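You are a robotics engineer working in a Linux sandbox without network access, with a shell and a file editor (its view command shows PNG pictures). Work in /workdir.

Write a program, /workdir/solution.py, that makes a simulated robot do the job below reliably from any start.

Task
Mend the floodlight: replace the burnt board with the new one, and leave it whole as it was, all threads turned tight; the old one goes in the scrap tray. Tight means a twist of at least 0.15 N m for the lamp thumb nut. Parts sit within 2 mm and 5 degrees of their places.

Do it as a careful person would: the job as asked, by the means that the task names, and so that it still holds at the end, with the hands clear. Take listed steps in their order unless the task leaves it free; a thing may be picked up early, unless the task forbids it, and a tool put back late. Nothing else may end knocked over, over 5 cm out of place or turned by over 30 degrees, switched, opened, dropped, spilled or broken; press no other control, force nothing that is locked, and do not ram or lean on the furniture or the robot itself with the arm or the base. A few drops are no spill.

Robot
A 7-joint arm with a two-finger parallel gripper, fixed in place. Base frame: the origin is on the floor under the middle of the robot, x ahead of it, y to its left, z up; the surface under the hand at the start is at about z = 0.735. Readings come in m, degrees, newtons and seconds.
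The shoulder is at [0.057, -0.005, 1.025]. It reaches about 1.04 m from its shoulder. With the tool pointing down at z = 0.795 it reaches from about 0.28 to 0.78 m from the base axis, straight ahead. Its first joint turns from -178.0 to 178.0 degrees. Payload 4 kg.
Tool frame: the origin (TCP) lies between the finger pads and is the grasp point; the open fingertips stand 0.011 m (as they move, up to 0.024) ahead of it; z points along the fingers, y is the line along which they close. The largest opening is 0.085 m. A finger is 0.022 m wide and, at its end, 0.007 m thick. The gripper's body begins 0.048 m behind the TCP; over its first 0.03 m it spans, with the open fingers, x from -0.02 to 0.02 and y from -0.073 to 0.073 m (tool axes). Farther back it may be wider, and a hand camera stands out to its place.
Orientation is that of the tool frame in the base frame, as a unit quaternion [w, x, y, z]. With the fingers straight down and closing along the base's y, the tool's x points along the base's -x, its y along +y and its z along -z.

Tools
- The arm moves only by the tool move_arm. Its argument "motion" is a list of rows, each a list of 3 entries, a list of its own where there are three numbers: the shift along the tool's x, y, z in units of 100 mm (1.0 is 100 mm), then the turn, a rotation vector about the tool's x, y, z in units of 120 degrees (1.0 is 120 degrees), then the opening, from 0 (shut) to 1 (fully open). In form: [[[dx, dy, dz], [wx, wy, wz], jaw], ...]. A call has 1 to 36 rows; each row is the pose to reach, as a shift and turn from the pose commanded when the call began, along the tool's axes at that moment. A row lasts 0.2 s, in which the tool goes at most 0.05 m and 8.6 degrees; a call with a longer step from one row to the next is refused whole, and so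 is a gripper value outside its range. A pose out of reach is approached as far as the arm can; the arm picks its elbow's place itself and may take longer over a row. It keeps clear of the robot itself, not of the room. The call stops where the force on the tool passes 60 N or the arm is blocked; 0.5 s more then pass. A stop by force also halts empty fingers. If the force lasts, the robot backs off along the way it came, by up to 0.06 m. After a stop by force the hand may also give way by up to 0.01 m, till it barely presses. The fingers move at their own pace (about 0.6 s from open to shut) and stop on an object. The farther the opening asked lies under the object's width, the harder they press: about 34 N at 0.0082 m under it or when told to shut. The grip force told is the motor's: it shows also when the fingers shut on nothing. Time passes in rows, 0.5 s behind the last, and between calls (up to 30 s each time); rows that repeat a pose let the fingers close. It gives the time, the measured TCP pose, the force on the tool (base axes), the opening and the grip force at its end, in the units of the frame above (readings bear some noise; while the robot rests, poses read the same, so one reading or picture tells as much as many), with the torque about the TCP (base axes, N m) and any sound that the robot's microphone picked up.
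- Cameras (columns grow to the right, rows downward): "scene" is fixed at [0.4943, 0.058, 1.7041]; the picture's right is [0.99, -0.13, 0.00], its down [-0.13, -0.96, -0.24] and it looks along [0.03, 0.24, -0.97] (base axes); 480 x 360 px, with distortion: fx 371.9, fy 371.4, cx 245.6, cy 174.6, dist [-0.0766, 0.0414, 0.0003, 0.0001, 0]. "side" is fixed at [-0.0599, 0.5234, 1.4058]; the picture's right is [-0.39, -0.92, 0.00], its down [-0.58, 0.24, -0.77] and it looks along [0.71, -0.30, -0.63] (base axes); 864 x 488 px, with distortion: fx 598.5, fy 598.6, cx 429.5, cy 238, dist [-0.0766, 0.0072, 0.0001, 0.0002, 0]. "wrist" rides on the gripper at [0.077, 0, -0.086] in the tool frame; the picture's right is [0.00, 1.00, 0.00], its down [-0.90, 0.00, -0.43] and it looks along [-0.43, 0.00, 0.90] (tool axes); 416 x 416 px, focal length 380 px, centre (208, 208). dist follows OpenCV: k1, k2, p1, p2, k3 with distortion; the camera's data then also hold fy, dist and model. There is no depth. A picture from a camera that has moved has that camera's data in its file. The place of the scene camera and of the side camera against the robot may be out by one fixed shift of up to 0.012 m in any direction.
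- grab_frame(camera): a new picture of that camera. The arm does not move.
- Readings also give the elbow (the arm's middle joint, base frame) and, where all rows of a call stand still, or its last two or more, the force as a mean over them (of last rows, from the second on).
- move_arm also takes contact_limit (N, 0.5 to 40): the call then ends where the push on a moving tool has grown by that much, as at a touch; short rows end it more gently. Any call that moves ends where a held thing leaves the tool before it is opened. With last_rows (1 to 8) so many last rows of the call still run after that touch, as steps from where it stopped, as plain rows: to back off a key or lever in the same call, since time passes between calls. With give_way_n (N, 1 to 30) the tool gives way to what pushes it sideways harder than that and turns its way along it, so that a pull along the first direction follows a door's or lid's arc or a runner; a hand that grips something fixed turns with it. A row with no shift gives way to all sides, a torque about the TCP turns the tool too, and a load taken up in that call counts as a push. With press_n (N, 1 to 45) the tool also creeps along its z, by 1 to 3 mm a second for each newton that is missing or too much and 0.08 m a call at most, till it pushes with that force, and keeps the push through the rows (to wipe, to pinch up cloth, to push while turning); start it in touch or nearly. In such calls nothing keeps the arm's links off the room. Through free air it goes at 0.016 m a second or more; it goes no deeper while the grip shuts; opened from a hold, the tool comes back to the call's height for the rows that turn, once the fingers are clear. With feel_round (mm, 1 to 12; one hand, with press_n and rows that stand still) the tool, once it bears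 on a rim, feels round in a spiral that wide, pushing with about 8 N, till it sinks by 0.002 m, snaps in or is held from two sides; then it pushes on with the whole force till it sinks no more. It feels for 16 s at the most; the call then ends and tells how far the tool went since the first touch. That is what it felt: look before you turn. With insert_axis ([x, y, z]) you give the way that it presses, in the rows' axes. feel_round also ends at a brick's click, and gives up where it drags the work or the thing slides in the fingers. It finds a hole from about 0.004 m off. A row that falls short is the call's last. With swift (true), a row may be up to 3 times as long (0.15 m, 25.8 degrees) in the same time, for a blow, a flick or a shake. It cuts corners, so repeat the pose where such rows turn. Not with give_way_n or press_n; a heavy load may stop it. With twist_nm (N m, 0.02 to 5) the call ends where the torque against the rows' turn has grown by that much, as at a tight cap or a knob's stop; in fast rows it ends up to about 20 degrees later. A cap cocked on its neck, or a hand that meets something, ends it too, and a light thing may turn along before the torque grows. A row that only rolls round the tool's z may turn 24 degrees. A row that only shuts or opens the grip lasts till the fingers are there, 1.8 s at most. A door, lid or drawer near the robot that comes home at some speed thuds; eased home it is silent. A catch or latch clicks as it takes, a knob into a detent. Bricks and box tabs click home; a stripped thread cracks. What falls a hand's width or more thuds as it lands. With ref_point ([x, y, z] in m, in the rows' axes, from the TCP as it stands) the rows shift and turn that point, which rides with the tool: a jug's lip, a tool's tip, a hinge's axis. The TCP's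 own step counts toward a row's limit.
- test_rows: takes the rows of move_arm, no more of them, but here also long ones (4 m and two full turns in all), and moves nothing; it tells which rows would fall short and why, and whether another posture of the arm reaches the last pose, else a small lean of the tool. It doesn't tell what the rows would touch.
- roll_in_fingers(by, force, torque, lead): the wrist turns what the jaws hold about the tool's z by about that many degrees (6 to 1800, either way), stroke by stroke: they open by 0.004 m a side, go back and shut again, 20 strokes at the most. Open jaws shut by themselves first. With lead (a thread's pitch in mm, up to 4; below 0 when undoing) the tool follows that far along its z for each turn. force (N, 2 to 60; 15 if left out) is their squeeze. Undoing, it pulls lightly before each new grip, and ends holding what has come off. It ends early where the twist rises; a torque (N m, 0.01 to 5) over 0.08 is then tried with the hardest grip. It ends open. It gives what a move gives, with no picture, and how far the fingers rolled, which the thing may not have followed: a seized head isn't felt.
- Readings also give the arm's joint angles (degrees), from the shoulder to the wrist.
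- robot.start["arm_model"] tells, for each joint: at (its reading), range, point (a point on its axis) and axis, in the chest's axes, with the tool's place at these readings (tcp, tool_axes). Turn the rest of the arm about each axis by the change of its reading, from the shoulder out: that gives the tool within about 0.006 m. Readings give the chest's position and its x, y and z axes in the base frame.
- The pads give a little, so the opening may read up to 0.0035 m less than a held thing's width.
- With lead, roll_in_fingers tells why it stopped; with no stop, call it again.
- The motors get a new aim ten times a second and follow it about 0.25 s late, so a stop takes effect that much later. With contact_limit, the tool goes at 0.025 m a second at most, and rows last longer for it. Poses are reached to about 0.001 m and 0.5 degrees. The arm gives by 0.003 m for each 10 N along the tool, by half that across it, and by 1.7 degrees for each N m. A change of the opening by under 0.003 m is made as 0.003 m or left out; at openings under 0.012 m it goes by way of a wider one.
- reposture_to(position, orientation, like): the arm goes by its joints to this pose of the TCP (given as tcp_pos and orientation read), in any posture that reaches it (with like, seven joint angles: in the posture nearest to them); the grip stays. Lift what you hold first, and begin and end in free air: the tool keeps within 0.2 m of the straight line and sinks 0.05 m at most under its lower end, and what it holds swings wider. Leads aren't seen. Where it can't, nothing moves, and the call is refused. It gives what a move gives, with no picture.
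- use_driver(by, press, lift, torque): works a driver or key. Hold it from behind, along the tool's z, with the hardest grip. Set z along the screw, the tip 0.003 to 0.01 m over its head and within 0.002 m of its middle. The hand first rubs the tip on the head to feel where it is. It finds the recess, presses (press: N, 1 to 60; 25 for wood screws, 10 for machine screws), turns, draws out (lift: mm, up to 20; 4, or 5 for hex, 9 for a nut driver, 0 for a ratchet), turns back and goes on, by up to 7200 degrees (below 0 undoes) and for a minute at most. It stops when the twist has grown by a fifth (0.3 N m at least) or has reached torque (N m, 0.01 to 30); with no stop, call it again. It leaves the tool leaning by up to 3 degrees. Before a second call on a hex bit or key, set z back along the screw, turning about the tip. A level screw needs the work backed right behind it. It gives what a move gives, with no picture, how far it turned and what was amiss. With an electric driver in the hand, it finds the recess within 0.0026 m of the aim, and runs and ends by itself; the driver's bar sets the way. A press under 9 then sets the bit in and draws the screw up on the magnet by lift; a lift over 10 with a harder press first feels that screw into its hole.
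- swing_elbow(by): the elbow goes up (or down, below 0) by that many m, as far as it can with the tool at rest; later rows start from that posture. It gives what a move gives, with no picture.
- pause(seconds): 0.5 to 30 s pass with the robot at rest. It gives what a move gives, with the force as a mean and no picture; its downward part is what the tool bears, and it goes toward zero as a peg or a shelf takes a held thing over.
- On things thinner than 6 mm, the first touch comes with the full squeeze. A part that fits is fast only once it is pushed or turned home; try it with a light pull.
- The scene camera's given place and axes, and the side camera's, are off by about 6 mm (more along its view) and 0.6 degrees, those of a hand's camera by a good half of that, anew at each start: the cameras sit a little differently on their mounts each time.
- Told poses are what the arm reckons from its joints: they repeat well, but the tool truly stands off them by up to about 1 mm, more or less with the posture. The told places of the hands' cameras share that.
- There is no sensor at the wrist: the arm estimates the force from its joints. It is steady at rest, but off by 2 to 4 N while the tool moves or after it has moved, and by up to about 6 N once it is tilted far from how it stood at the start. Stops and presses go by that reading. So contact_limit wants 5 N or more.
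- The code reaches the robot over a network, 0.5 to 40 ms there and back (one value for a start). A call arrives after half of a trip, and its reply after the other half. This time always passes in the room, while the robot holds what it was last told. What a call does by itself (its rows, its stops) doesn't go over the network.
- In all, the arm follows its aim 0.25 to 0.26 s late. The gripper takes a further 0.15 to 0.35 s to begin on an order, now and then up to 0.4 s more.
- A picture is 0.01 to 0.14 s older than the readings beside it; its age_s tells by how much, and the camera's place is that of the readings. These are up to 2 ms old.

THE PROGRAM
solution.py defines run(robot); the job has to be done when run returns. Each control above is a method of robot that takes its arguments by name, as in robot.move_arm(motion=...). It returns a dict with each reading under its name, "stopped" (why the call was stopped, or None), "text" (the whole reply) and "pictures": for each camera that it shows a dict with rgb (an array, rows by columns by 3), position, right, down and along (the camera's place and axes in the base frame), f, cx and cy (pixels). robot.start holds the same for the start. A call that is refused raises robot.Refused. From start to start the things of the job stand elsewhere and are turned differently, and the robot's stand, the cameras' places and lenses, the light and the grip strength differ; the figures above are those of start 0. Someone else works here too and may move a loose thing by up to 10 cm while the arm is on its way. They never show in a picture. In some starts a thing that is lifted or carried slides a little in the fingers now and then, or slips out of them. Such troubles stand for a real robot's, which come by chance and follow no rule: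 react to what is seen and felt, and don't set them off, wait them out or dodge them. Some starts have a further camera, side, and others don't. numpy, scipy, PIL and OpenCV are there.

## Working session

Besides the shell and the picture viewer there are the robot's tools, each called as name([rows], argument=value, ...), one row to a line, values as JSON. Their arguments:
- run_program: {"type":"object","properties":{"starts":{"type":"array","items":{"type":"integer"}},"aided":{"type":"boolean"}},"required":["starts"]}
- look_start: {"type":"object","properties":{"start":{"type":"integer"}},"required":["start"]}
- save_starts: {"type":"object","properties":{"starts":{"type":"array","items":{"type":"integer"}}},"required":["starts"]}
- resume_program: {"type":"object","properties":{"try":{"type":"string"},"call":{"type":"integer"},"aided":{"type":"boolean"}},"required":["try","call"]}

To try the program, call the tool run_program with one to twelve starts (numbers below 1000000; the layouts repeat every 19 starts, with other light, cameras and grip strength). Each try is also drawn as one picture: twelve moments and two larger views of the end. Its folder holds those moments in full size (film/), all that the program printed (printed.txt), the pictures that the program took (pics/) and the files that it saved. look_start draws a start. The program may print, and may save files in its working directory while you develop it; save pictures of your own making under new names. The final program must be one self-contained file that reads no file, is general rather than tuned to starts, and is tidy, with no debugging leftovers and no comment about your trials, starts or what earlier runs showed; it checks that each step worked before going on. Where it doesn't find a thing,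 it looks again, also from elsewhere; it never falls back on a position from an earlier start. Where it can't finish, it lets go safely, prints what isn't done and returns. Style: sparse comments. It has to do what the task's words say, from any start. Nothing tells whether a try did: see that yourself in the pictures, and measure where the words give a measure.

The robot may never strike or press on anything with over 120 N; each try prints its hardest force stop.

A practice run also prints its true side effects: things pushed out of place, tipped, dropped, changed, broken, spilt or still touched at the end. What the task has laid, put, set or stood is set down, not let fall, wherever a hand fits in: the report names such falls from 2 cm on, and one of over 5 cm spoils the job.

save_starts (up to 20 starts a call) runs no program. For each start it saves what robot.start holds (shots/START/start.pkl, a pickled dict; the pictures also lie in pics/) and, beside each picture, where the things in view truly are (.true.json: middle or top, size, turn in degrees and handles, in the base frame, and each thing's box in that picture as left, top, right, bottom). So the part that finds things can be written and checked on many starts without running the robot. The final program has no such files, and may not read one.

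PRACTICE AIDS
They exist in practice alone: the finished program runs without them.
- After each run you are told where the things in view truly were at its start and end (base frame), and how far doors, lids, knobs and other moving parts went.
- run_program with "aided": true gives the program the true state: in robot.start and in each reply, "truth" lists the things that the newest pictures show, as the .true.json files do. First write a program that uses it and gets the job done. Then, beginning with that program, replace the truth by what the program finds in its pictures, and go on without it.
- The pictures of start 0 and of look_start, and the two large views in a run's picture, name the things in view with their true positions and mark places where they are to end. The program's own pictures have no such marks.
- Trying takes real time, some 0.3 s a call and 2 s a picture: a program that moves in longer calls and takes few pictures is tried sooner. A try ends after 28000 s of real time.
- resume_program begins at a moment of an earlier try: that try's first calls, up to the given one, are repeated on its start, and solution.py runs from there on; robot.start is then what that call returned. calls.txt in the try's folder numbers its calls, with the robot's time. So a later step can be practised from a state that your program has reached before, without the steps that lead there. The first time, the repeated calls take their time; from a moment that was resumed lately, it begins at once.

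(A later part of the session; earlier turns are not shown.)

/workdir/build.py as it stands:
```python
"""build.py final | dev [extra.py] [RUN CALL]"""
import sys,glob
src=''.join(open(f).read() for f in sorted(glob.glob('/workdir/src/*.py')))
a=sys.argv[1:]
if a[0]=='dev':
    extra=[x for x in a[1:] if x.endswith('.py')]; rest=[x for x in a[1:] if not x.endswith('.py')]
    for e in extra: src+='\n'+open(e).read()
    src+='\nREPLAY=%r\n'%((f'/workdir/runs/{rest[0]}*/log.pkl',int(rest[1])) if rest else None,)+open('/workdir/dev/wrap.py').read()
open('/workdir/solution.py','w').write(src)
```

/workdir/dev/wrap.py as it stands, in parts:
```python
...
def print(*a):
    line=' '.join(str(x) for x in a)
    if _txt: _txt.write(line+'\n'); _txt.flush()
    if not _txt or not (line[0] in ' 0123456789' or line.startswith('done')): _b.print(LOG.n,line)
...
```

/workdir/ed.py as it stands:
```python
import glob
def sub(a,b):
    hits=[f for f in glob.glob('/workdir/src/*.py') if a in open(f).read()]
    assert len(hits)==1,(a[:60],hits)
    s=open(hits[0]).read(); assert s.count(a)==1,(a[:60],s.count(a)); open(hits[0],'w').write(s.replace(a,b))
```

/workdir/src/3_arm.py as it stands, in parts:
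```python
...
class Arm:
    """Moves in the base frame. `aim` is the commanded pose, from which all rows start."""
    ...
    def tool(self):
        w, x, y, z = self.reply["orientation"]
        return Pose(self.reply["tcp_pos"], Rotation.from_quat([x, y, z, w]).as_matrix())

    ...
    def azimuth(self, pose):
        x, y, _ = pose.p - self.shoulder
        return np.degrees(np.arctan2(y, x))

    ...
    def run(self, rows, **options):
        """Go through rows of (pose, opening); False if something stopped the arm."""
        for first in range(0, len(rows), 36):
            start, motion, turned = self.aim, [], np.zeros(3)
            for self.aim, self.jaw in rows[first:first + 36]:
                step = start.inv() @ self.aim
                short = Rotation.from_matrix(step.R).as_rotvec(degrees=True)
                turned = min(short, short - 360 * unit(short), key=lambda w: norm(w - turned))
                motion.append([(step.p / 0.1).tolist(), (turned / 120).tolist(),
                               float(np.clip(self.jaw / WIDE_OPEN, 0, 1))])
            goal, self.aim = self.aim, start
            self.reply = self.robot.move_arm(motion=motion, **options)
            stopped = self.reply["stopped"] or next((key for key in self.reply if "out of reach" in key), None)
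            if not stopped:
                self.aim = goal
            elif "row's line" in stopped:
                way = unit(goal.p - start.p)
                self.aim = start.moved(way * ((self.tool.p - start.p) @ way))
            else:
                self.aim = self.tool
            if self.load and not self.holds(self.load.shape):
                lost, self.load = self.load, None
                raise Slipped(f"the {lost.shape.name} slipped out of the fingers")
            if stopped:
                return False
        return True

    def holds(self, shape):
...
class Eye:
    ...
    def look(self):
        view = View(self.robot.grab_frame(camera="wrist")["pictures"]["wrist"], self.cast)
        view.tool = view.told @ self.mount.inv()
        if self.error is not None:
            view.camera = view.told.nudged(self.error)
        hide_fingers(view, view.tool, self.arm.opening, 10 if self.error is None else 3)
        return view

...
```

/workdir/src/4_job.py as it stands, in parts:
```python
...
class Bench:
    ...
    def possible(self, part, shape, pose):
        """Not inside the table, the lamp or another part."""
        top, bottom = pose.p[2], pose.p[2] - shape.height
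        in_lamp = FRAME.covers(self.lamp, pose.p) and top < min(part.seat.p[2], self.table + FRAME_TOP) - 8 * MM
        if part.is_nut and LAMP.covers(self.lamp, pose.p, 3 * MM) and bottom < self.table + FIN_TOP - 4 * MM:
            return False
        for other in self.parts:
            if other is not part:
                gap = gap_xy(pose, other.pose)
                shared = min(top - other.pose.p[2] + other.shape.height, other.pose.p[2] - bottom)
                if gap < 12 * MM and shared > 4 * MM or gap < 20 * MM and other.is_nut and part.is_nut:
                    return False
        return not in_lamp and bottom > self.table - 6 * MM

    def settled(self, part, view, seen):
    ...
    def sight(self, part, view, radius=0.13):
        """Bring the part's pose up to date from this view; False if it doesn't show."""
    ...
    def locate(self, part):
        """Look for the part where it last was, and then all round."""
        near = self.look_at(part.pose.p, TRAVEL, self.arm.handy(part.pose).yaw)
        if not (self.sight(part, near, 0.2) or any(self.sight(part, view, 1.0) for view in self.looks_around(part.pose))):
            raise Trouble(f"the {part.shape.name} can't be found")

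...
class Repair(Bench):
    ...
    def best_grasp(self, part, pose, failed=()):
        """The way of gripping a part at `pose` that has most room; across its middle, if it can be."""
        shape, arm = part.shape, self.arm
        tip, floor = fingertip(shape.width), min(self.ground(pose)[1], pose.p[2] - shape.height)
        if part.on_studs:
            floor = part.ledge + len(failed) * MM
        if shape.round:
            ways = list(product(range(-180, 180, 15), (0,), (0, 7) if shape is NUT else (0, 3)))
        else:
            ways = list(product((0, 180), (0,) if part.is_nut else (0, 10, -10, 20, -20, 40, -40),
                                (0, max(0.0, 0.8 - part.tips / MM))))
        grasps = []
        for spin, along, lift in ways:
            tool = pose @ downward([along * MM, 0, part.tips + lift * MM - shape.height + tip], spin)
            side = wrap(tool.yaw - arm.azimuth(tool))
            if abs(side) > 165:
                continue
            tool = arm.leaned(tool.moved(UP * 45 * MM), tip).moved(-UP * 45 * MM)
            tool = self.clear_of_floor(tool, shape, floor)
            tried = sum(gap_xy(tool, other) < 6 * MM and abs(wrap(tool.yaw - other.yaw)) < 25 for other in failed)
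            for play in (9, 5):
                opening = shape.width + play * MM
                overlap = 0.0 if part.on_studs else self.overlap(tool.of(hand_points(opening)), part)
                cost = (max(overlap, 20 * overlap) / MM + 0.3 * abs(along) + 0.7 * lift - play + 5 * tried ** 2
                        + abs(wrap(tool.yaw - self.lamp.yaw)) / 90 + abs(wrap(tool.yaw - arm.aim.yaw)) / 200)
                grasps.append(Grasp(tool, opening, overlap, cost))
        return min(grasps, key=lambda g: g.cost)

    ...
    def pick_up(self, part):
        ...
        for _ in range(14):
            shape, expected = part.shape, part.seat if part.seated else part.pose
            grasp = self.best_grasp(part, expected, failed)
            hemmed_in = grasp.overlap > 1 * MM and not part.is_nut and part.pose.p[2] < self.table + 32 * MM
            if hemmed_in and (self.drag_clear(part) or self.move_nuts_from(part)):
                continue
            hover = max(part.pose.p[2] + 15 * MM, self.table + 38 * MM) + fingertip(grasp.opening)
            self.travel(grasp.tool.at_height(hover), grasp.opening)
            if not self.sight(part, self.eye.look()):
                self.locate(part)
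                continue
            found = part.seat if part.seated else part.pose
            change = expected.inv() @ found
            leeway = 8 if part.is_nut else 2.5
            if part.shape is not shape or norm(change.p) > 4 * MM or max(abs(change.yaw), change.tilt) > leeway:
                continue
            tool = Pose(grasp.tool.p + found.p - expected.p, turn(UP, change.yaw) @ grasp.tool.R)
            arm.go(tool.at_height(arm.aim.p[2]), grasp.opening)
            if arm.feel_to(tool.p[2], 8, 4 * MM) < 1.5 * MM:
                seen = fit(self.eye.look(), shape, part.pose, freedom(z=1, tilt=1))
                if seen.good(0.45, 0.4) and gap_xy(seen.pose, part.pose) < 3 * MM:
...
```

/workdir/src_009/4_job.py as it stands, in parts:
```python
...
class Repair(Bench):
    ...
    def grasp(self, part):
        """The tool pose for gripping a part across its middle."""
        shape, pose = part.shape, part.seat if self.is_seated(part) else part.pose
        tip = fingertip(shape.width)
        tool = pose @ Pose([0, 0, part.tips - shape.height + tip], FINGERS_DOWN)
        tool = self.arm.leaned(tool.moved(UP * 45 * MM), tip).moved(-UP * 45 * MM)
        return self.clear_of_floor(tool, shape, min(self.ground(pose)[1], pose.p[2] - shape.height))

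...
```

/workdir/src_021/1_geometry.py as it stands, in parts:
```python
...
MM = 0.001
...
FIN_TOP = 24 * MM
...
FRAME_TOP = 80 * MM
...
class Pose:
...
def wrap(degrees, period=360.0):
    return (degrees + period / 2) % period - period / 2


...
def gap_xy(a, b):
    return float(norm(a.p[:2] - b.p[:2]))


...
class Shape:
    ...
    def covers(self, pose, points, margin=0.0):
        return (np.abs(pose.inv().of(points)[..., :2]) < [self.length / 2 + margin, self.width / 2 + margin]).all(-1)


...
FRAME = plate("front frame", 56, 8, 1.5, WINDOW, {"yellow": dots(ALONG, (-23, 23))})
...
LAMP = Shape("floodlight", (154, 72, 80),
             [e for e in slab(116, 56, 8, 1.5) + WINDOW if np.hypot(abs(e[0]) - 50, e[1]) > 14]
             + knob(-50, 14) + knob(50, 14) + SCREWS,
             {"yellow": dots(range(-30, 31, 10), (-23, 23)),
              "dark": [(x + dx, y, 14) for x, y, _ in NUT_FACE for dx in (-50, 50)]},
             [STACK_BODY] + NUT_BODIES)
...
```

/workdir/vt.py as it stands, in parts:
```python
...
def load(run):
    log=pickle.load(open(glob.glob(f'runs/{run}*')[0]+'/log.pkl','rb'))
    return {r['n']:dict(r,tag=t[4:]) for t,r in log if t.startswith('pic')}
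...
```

View /workdir/v/m.png

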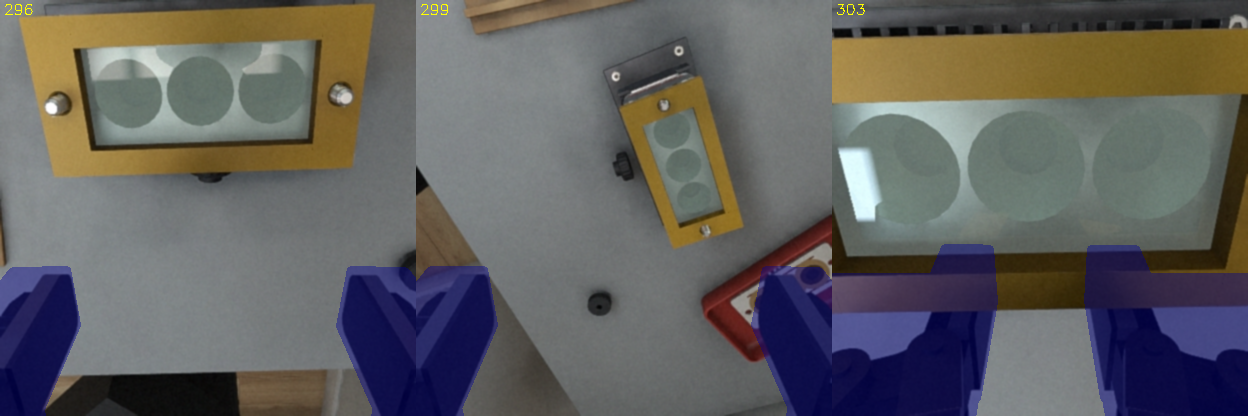

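```bash
cd /workdir; cat > e6.py <<'E'
from ed import sub
sub('''            side = wrap(tool.yaw - arm.azimuth(tool))
            if abs(side) > 165:
                continue
''','''            awkward = abs(wrap(tool.yaw - arm.azimuth(tool))) > 165
''')
sub('''                cost = (max(overlap, 20 * overlap) / MM + 0.3 * abs(along) + 0.7 * lift - play + 5 * tried ** 2
                        + abs(wrap(tool.yaw - self.lamp.yaw)) / 90 + abs(wrap(tool.yaw - arm.aim.yaw)) / 200)
''','''                cost = (max(overlap, 20 * overlap) / MM + 0.3 * abs(along) + 0.7 * lift - play
                        + 5 * tried ** 2 + 15 * awkward
                        + abs(wrap(tool.yaw - self.lamp.yaw)) / 90 + abs(wrap(tool.yaw - arm.aim.yaw)) / 200)
''')
sub('''            if not self.sight(part, self.eye.look()):
                self.locate(part)
                continue
''','''            if not self.sight(part, self.eye.look()):
                failed.append(grasp.tool)
                self.locate(part)
                continue
''')
sub('''        """Not inside the table, the lamp or another part."""
        top, bottom = pose.p[2], pose.p[2] - shape.height
        in_lamp = FRAME.covers(self.lamp, pose.p) and top < min(part.seat.p[2], self.table + FRAME_TOP) - 8 * MM
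        if part.is_nut and LAMP.covers(self.lamp, pose.p, 3 * MM) and bottom < self.table + FIN_TOP - 4 * MM:
            return False
''','''        """Within reach, and not inside the table, the lamp or another part."""
        top, bottom = pose.p[2], pose.p[2] - shape.height
        if bottom < self.table - 6 * MM or not 0.15 < gap_xy(pose, Pose(self.arm.shoulder)) < self.arm.reach + 0.1:
            return False
        if FRAME.covers(self.lamp, pose.p) and top < min(part.seat.p[2], self.table + FRAME_TOP) - 8 * MM:
            return False
        if part.is_nut and LAMP.covers(self.lamp, pose.p, 3 * MM) and bottom < self.table + FIN_TOP - 4 * MM:
            return False
''')
sub('''        return not in_lamp and bottom > self.table - 6 * MM
''','''        return True
''')
E
python3 e6.py; python3 - <<'E'
from vt import *
L=pickle.load(open('runs/017_start101/log.pkl','rb'))
class R: start=L[0][2]
a=Arm(R); print(a.reach,a.hand_length,a.shoulder)
E
cat > dev/plan.json <<'E'
{"59":{"13":["left",60],"14":["up",45]}}
E
python3 build.py dev dev/inject.py
```

```text
0.7271860838865597 0.3095000161550883 [ 0.06   -0.0001  1.0248]
```

run_program(starts=[59,107,108,109,110,111])

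```text
start 59: the program ran to its end; ended at 1181 s after 543 calls; force stops 0; side effects: none; picture: runs/023_start59/film.png
truly, at the start (base frame, m): new board middle [0.396, 0.522, 0.749], turned -55.0 degrees; spacer plate middle [0.4, 0.329, 0.78], turned -45.0 degrees; reflector block middle [0.4, 0.329, 0.792], turned -45.0 degrees; cover pane middle [0.4, 0.329, 0.804], turned -45.0 degrees; front frame middle [0.4, 0.329, 0.811], turned -45.0 degrees; lamp thumb nut middle [0.364, 0.364, 0.822], turned -45.0 degrees; lamp thumb nut middle [0.435, 0.293, 0.822], turned -45.0 degrees; burnt board middle [0.4, 0.329, 0.775], turned -45.0 degrees; scrap tray top [0.585, 0.237, 0.739], turned -25.0 degrees; scrap tray middle [0.585, 0.237, 0.747], turned -25.0 degrees
truly, at the end (base frame, m): new board middle [0.4, 0.33, 0.775], turned -45.0 degrees; spacer plate middle [0.4, 0.328, 0.78], turned -45.0 degrees; reflector block middle [0.399, 0.329, 0.792], turned -45.0 degrees; cover pane middle [0.399, 0.329, 0.804], turned -45.0 degrees; front frame middle [0.4, 0.329, 0.811], turned -45.0 degrees; lamp thumb nut middle [0.364, 0.364, 0.822], turned -80.0 degrees; lamp thumb nut middle [0.435, 0.293, 0.822], turned -79.0 degrees; burnt board middle [0.584, 0.237, 0.741], turned -115.0 degrees; scrap tray top [0.585, 0.237, 0.739], turned -25.0 degrees; scrap tray middle [0.585, 0.237, 0.747], turned -25.0 degrees; ribbed parts rest middle [0.31, 0.462, 0.741], turned -55.0 degrees; leaflet middle [0.676, 0.526, 0.868], turned -45.0 degrees
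truly, parts that move: blue shipping box right side turns from 90 (shut) to 0 (open) degrees: 0 at the start, 0 to 0 on the way, 0 at the end; blue shipping box right back ear turns from 90 (shut) to 0 (open) degrees: 0 at the start, 0 to 0 on the way, 0 at the end; blue shipping box right front ear turns from 90 (shut) to 0 (open) degrees: -0 at the start, -0 to -0 on the way, -0 at the end; blue shipping box right lid wing turns from 90 (shut) to 0 (open) degrees: 0 at the start, 0 to 0 on the way, 0 at the end
284 INJECT 13 ['left', 60]
286 Looking again: the thumb nut slipped out of the fingers.
370 Looking again: the thumb nut had fallen over.
423 INJECT 14 ['up', 45]
425 Looking again: the thumb nut slipped out of the fingers.
493 Looking again: the thumb nut had fallen over.
541 The floodlight is mended.

start 107: the program ran to its end; ended at 864 s after 364 calls; force stops 0; side effects: none; picture: runs/023_start107/film.png
truly, at the start (base frame, m): new board middle [0.395, 0.629, 0.749], turned -26.0 degrees; spacer plate middle [0.47, 0.4, 0.78], turned -45.0 degrees; reflector block middle [0.47, 0.4, 0.792], turned -45.0 degrees; cover pane middle [0.47, 0.4, 0.804], turned -45.0 degrees; front frame middle [0.47, 0.4, 0.811], turned -45.0 degrees; lamp thumb nut middle [0.435, 0.435, 0.822], turned -45.0 degrees; lamp thumb nut middle [0.506, 0.364, 0.822], turned -45.0 degrees; burnt board middle [0.47, 0.4, 0.775], turned -45.0 degrees; scrap tray top [0.573, 0.301, 0.739], turned -52.0 degrees; o-ring tin middle [0.202, 0.612, 0.744], turned -37.0 degrees; ribbed parts rest middle [0.35, 0.534, 0.741], turned -26.0 degrees; blue shipping box right front ear middle [0.088, 0.625, 0.736], turned to -0.0 degrees (shut 90.0, open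 0.0); blue shipping box right side middle [0.15, 0.686, 0.736], turned to 0.0 degrees (shut 90.0, open 0.0); spare cell case middle [0.279, 0.689, 0.744], turned -49.0 degrees; blue shipping box right back ear middle [0.21, 0.747, 0.736], turned to 0.0 degrees (shut 90.0, open 0.0)
truly, at the end (base frame, m): new board middle [0.471, 0.4, 0.775], turned -45.0 degrees; spacer plate middle [0.47, 0.399, 0.78], turned -45.0 degrees; reflector block middle [0.471, 0.4, 0.792], turned -45.0 degrees; cover pane middle [0.471, 0.4, 0.804], turned -45.0 degrees; front frame middle [0.471, 0.4, 0.811], turned -45.0 degrees; lamp thumb nut middle [0.435, 0.435, 0.822], turned 38.0 degrees; lamp thumb nut middle [0.506, 0.364, 0.822], turned 51.0 degrees; burnt board middle [0.574, 0.3, 0.741], turned -141.0 degrees; scrap tray top [0.573, 0.3, 0.739], turned -52.0 degrees; scrap tray middle [0.573, 0.3, 0.747], turned -52.0 degrees; ribbed parts rest middle [0.35, 0.535, 0.741], turned -26.0 degrees; leaflet middle [0.615, 0.673, 0.868], turned -40.0 degrees
truly, parts that move: blue shipping box right front ear turns from 90 (shut) to 0 (open) degrees: -0 at the start, -0 to -0 on the way, -0 at the end; blue shipping box right side turns from 90 (shut) to 0 (open) degrees: 0 at the start, 0 to 0 on the way, 0 at the end; blue shipping box right back ear turns from 90 (shut) to 0 (open) degrees: 0 at the start, 0 to 0 on the way, 0 at the end; blue shipping box right lid wing turns from 90 (shut) to 0 (open) degrees: 0 at the start, 0 to 0 on the way, 0 at the end
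362 The floodlight is mended.

start 108: the program ran to its end; ended at 850 s after 358 calls; force stops 0; side effects: none; picture: runs/023_start108/film.png
truly, at the start (base frame, m): new board middle [0.502, 0.453, 0.749], turned -58.0 degrees; spacer plate middle [0.506, 0.293, 0.78], turned -45.0 degrees; reflector block middle [0.506, 0.293, 0.792], turned -45.0 degrees; cover pane middle [0.506, 0.293, 0.804], turned -45.0 degrees; front frame middle [0.506, 0.293, 0.811], turned -45.0 degrees; lamp thumb nut middle [0.47, 0.329, 0.822], turned -45.0 degrees; lamp thumb nut middle [0.541, 0.258, 0.822], turned -45.0 degrees; burnt board middle [0.506, 0.293, 0.775], turned -45.0 degrees; scrap tray top [0.539, 0.144, 0.739], turned 89.0 degrees; scrap tray middle [0.539, 0.144, 0.747], turned 89.0 degrees
truly, at the end (base frame, m): new board middle [0.506, 0.294, 0.775], turned -45.0 degrees; spacer plate middle [0.506, 0.293, 0.78], turned -45.0 degrees; reflector block middle [0.505, 0.294, 0.792], turned -45.0 degrees; cover pane middle [0.505, 0.293, 0.804], turned -45.0 degrees; front frame middle [0.505, 0.294, 0.811], turned -45.0 degrees; lamp thumb nut middle [0.47, 0.329, 0.822], turned 57.0 degrees; lamp thumb nut middle [0.541, 0.258, 0.822], turned 46.0 degrees; burnt board middle [0.534, 0.146, 0.741], turned 179.0 degrees; scrap tray top [0.539, 0.144, 0.739], turned 89.0 degrees; scrap tray middle [0.539, 0.144, 0.747], turned 89.0 degrees; ribbed parts rest middle [0.413, 0.398, 0.741], turned -58.0 degrees; leaflet middle [0.773, 0.461, 0.868], turned -40.0 degrees
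truly, parts that move: blue shipping box right side turns from 90 (shut) to 0 (open) degrees: 0 at the start, 0 to 0 on the way, 0 at the end; blue shipping box right back ear turns from 90 (shut) to 0 (open) degrees: 0 at the start, 0 to 0 on the way, 0 at the end; blue shipping box right lid wing turns from 90 (shut) to 0 (open) degrees: 0 at the start, 0 to 0 on the way, 0 at the end; blue shipping box right front ear turns from 90 (shut) to 0 (open) degrees: -0 at the start, -0 to -0 on the way, -0 at the end
356 The floodlight is mended.

start 109: the program ran to its end; ended at 870 s after 384 calls; force stops 0; side effects: none; picture: runs/023_start109/film.png
truly, at the start (base frame, m): new board middle [0.429, 0.593, 0.749], turned -40.0 degrees; spacer plate middle [0.506, 0.435, 0.78], turned -45.0 degrees; reflector block middle [0.506, 0.435, 0.792], turned -45.0 degrees; cover pane middle [0.506, 0.435, 0.804], turned -45.0 degrees; front frame middle [0.506, 0.435, 0.811], turned -45.0 degrees; lamp thumb nut middle [0.47, 0.47, 0.822], turned -45.0 degrees; lamp thumb nut middle [0.541, 0.4, 0.822], turned -45.0 degrees; burnt board middle [0.506, 0.435, 0.775], turned -45.0 degrees; scrap tray top [0.587, 0.314, 0.739], turned -42.0 degrees; scrap tray middle [0.587, 0.314, 0.747], turned -42.0 degrees
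truly, at the end (base frame, m): new board middle [0.506, 0.435, 0.775], turned -45.0 degrees; spacer plate middle [0.505, 0.436, 0.78], turned -45.0 degrees; reflector block middle [0.506, 0.435, 0.792], turned -45.0 degrees; cover pane middle [0.506, 0.435, 0.804], turned -45.0 degrees; front frame middle [0.506, 0.435, 0.811], turned -45.0 degrees; lamp thumb nut middle [0.47, 0.47, 0.822], turned 41.0 degrees; lamp thumb nut middle [0.541, 0.4, 0.822], turned 54.0 degrees; burnt board middle [0.587, 0.315, 0.741], turned -133.0 degrees; scrap tray top [0.587, 0.314, 0.739], turned -42.0 degrees; scrap tray middle [0.587, 0.314, 0.747], turned -42.0 degrees; leaflet middle [0.655, 0.653, 0.868], turned -49.0 degrees; ribbed parts rest middle [0.361, 0.514, 0.741], turned -40.0 degrees
truly, parts that move: blue shipping box right side turns from 90 (shut) to 0 (open) degrees: 0 at the start, 0 to 0 on the way, 0 at the end; blue shipping box right back ear turns from 90 (shut) to 0 (open) degrees: 0 at the start, 0 to 0 on the way, 0 at the end; blue shipping box right front ear turns from 90 (shut) to 0 (open) degrees: -0 at the start, -0 to -0 on the way, -0 at the end; blue shipping box right lid wing turns from 90 (shut) to 0 (open) degrees: 0 at the start, 0 to 0 on the way, 0 at the end
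227 Looking again: the reflector block slipped out of the fingers.
382 The floodlight is mended.

start 110: the program ran to its end; ended at 895 s after 361 calls; force stops 0; side effects: none; picture: runs/023_start110/film.png
truly, at the start (base frame, m): new board middle [0.458, 0.596, 0.749], turned -41.0 degrees; spacer plate middle [0.506, 0.435, 0.78], turned -45.0 degrees; reflector block middle [0.506, 0.435, 0.792], turned -45.0 degrees; cover pane middle [0.506, 0.435, 0.804], turned -45.0 degrees; front frame middle [0.506, 0.435, 0.811], turned -45.0 degrees; lamp thumb nut middle [0.47, 0.47, 0.822], turned -45.0 degrees; lamp thumb nut middle [0.541, 0.4, 0.822], turned -45.0 degrees; burnt board middle [0.506, 0.435, 0.775], turned -45.0 degrees; scrap tray top [0.695, 0.304, 0.739], turned -46.0 degrees
truly, at the end (base frame, m): new board middle [0.506, 0.435, 0.775], turned -45.0 degrees; spacer plate middle [0.506, 0.435, 0.78], turned -45.0 degrees; reflector block middle [0.505, 0.436, 0.792], turned -45.0 degrees; cover pane middle [0.506, 0.436, 0.804], turned -45.0 degrees; front frame middle [0.506, 0.436, 0.811], turned -45.0 degrees; lamp thumb nut middle [0.47, 0.47, 0.822], turned 43.0 degrees; lamp thumb nut middle [0.541, 0.4, 0.822], turned 47.0 degrees; burnt board middle [0.694, 0.305, 0.741], turned -135.0 degrees; scrap tray top [0.695, 0.304, 0.739], turned -46.0 degrees; scrap tray middle [0.695, 0.304, 0.747], turned -46.0 degrees; ribbed parts rest middle [0.389, 0.518, 0.741], turned -41.0 degrees; leaflet middle [0.768, 0.578, 0.868], turned -58.0 degrees
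truly, parts that move: blue shipping box right side turns from 90 (shut) to 0 (open) degrees: 0 at the start, 0 to 0 on the way, 0 at the end; blue shipping box right back ear turns from 90 (shut) to 0 (open) degrees: 0 at the start, 0 to 0 on the way, 0 at the end; blue shipping box right lid wing turns from 90 (shut) to 0 (open) degrees: 0 at the start, 0 to 0 on the way, 0 at the end; blue shipping box right front ear turns from 90 (shut) to 0 (open) degrees: -0 at the start, -0 to -0 on the way, -0 at the end
359 The floodlight is mended.

start 111: the program ran to its end; ended at 887 s after 370 calls; force stops 0; side effects: none; picture: runs/023_start111/film.png
truly, at the start (base frame, m): new board middle [0.501, 0.526, 0.749], turned -37.0 degrees; spacer plate middle [0.612, 0.329, 0.78], turned -45.0 degrees; reflector block middle [0.612, 0.329, 0.792], turned -45.0 degrees; cover pane middle [0.612, 0.329, 0.804], turned -45.0 degrees; front frame middle [0.612, 0.329, 0.811], turned -45.0 degrees; lamp thumb nut middle [0.576, 0.364, 0.822], turned -45.0 degrees; lamp thumb nut middle [0.647, 0.293, 0.822], turned -45.0 degrees; burnt board middle [0.612, 0.329, 0.775], turned -45.0 degrees; scrap tray top [0.715, 0.214, 0.739], turned -60.0 degrees; ribbed parts rest middle [0.438, 0.442, 0.741], turned -37.0 degrees; o-ring tin middle [0.343, 0.541, 0.744], turned -37.0 degrees
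truly, at the end (base frame, m): new board middle [0.613, 0.329, 0.775], turned -45.0 degrees; spacer plate middle [0.613, 0.329, 0.78], turned -45.0 degrees; reflector block middle [0.612, 0.329, 0.792], turned -45.0 degrees; cover pane middle [0.612, 0.329, 0.804], turned -45.0 degrees; front frame middle [0.612, 0.33, 0.811], turned -45.0 degrees; lamp thumb nut middle [0.576, 0.364, 0.822], turned 48.0 degrees; lamp thumb nut middle [0.647, 0.293, 0.822], turned 50.0 degrees; burnt board middle [0.717, 0.214, 0.741], turned -150.0 degrees; scrap tray top [0.716, 0.214, 0.739], turned -60.0 degrees; scrap tray middle [0.716, 0.214, 0.747], turned -60.0 degrees; ribbed parts rest middle [0.438, 0.442, 0.741], turned -37.0 degrees; leaflet middle [0.78, 0.607, 0.868], turned -54.0 degrees
truly, parts that move: blue shipping box right side turns from 90 (shut) to 0 (open) degrees: 0 at the start, 0 to 0 on the way, 0 at the end; blue shipping box right back ear turns from 90 (shut) to 0 (open) degrees: 0 at the start, 0 to 0 on the way, 0 at the end; blue shipping box right lid wing turns from 90 (shut) to 0 (open) degrees: 0 at the start, 0 to 0 on the way, 0 at the end; blue shipping box right front ear turns from 90 (shut) to 0 (open) degrees: -0 at the start, -0 to -0 on the way, -0 at the end; blue shipping box inner wall turns from 90 (shut) to 0 (open) degrees: -0 at the start, -0 to -0 on the way, -0 at the end
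368 The floodlight is mended.
```

```bash
cd /workdir; python3 odd.py 023_start1 | cut -c1-170; python3 build.py final; python3 -m pyflakes solution.py; awk 'length>120{print FILENAME": "FNR": "length}' solution.py; python3 - <<'E'
import re,ast,collections
s=open('/workdir/solution.py').read()
names=collections.Counter(re.findall(r'[A-Za-z_]\w*',s))
t=ast.parse(s)
for n in ast.walk(t):
    if isinstance(n,(ast.FunctionDef,ast.ClassDef)) and names[n.name]<2: print('unused',n.name)
    if isinstance(n,ast.Name) and isinstance(n.ctx,ast.Store) and names[n.id]<2: print('unused var',n.id)
    if isinstance(n,ast.Attribute) and isinstance(n.ctx,ast.Store) and names[n.attr]<2: print('unused attr',n.attr)
print(len(s.split('\n')))
E
```

```text
== 023_start107
  s1 53 check_hold: HOLD [-2.75 -0.29 11.99] [-0.  0. -0.] was [ 0.    0.   11.95] [0. 0. 0.]
  s2 85 check_hold: HOLD [-2.19 -0.27 12.43] [-0. -0. -0.] was [ 0.    0.   12.55] [0. 0. 0.]
  s15 362 : The floodlight is mended.
== 023_start108
  s13 294 nut_rise: fit thumb nut [469.6 329.7 831.2] y134.7 t0.0 e0.36 c1.00 v1.00
  s14 352 tighten: 352 screw_on>tighten t825.4 [540.5 257.8 842.1] F [-2.2, -1.2, -0.6] w36.4/0 j 46 46 33 82 -27 59 -163 | it turns too hard, or the strokes slip, at abo
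  s15 356 : The floodlight is mended.
== 023_start109
  s1 31 nut_rise: fit thumb nut [470.4 470.5 828.8] y134.7 t0.0 e0.59 c1.00 v1.00
  s1 52 check_hold: HOLD [-1.96  0.01 12.2 ] [ 0. -0.  0.] was [ 0.    0.   12.26] [0. 0. 0.]
  s2 84 check_hold: HOLD [-1.59 -0.01 11.49] [-0. -0.  0.] was [ 0.    0.   11.55] [0. 0. 0.]
  s10 227 go: 227 pick_up>lift>go t507.8 [284.2 426.1 797.9] F [2.8, -1.0, -2.0] w43.2/0 j 54 41 -11 97 11 41 67 | stopped in row 2: the held thing left the tool; the com
  s10 227 go: Looking again: the reflector block slipped out of the fingers.
  s11 262 check_hold: HOLD [-0.08 -0.21  9.97] [1.1 1.6 0.3] was [0.18 0.   9.01] [ 0.1 -0.2 -0. ]
  s11 265 check_hold: HOLD [-0.08  0.02  8.98] [-0.1  0.  -0.2] was [-0.08 -0.21  9.97] [1.1 1.6 0.3]
  s15 382 : The floodlight is mended.
== 023_start110
  s1 51 check_hold: HOLD [-2.07  0.15 12.19] [ 0. -0. -0.] was [ 0.    0.   12.28] [0. 0. 0.]
  s14 347 nut_rise: fit thumb nut [542.5 399.7 831.4] y135.5 t0.0 e0.58 c1.00 v1.00
  s14 357 nut_rise: fit thumb nut [542.4 399.7 829.7] y134.1 t0.0 e0.58 c1.00 v1.00
  s15 359 : The floodlight is mended.
== 023_start111
  s9 219 : detect spacer plate 1.7s [612.  322.1 747.2] y133.8 t4.5 e0.39 c1.00 v1.00 
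  s15 368 : The floodlight is mended.
solution.py: 566: 122
solution.py: 1017: 122
unused __matmul__
unused __post_init__
1545
python3.13: No module named pyflakes
```

```bash
cd /workdir && ls && wc -l src/*.py solution.py && awk 'length>120 {print FILENAME": "FNR": "length}' solution.py && cat build.py
```

```text
__pycache__
build.py
c.sh
cal007.pkl
corr004.pkl
dev
e1.py
e2.py
e3.py
e4.py
e5.py
e6.py
ed.py
k.sh
lm.py
mont.py
odd.py
pics
runs
shots
solution.py
src
src_009
src_013
src_021
start0
stats.py
summ.py
t1.py
t10.py
t11.py
t12.py
t13.py
t14.py
t15.py
t16.py
t17.py
t18.py
t19.py
t2.py
t20.py
t21.py
t22.py
t23.py
t24.py
t25.py
t26.py
t27.py
t28.py
t29.py
t3.py
t30.py
t31.py
t32.py
t33.py
t4.py
t5.py
t6.py
t7.py
t8.py
t9.py
v
vt.py
   216 src/1_geometry.py
   333 src/2_vision.py
   237 src/3_arm.py
   758 src/4_job.py
  1544 solution.py
  3088 total
solution.py: 566: 122
solution.py: 1017: 122
"""build.py final | dev [extra.py] [RUN CALL]"""
import sys,glob
src=''.join(open(f).read() for f in sorted(glob.glob('/workdir/src/*.py')))
a=sys.argv[1:]
if a[0]=='dev':
    extra=[x for x in a[1:] if x.endswith('.py')]; rest=[x for x in a[1:] if not x.endswith('.py')]
    for e in extra: src+='\n'+open(e).read()
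    src+='\nREPLAY=%r\n'%((f'/workdir/runs/{rest[0]}*/log.pkl',int(rest[1])) if rest else None,)+open('/workdir/dev/wrap.py').read()
open('/workdir/solution.py','w').write(src)
```

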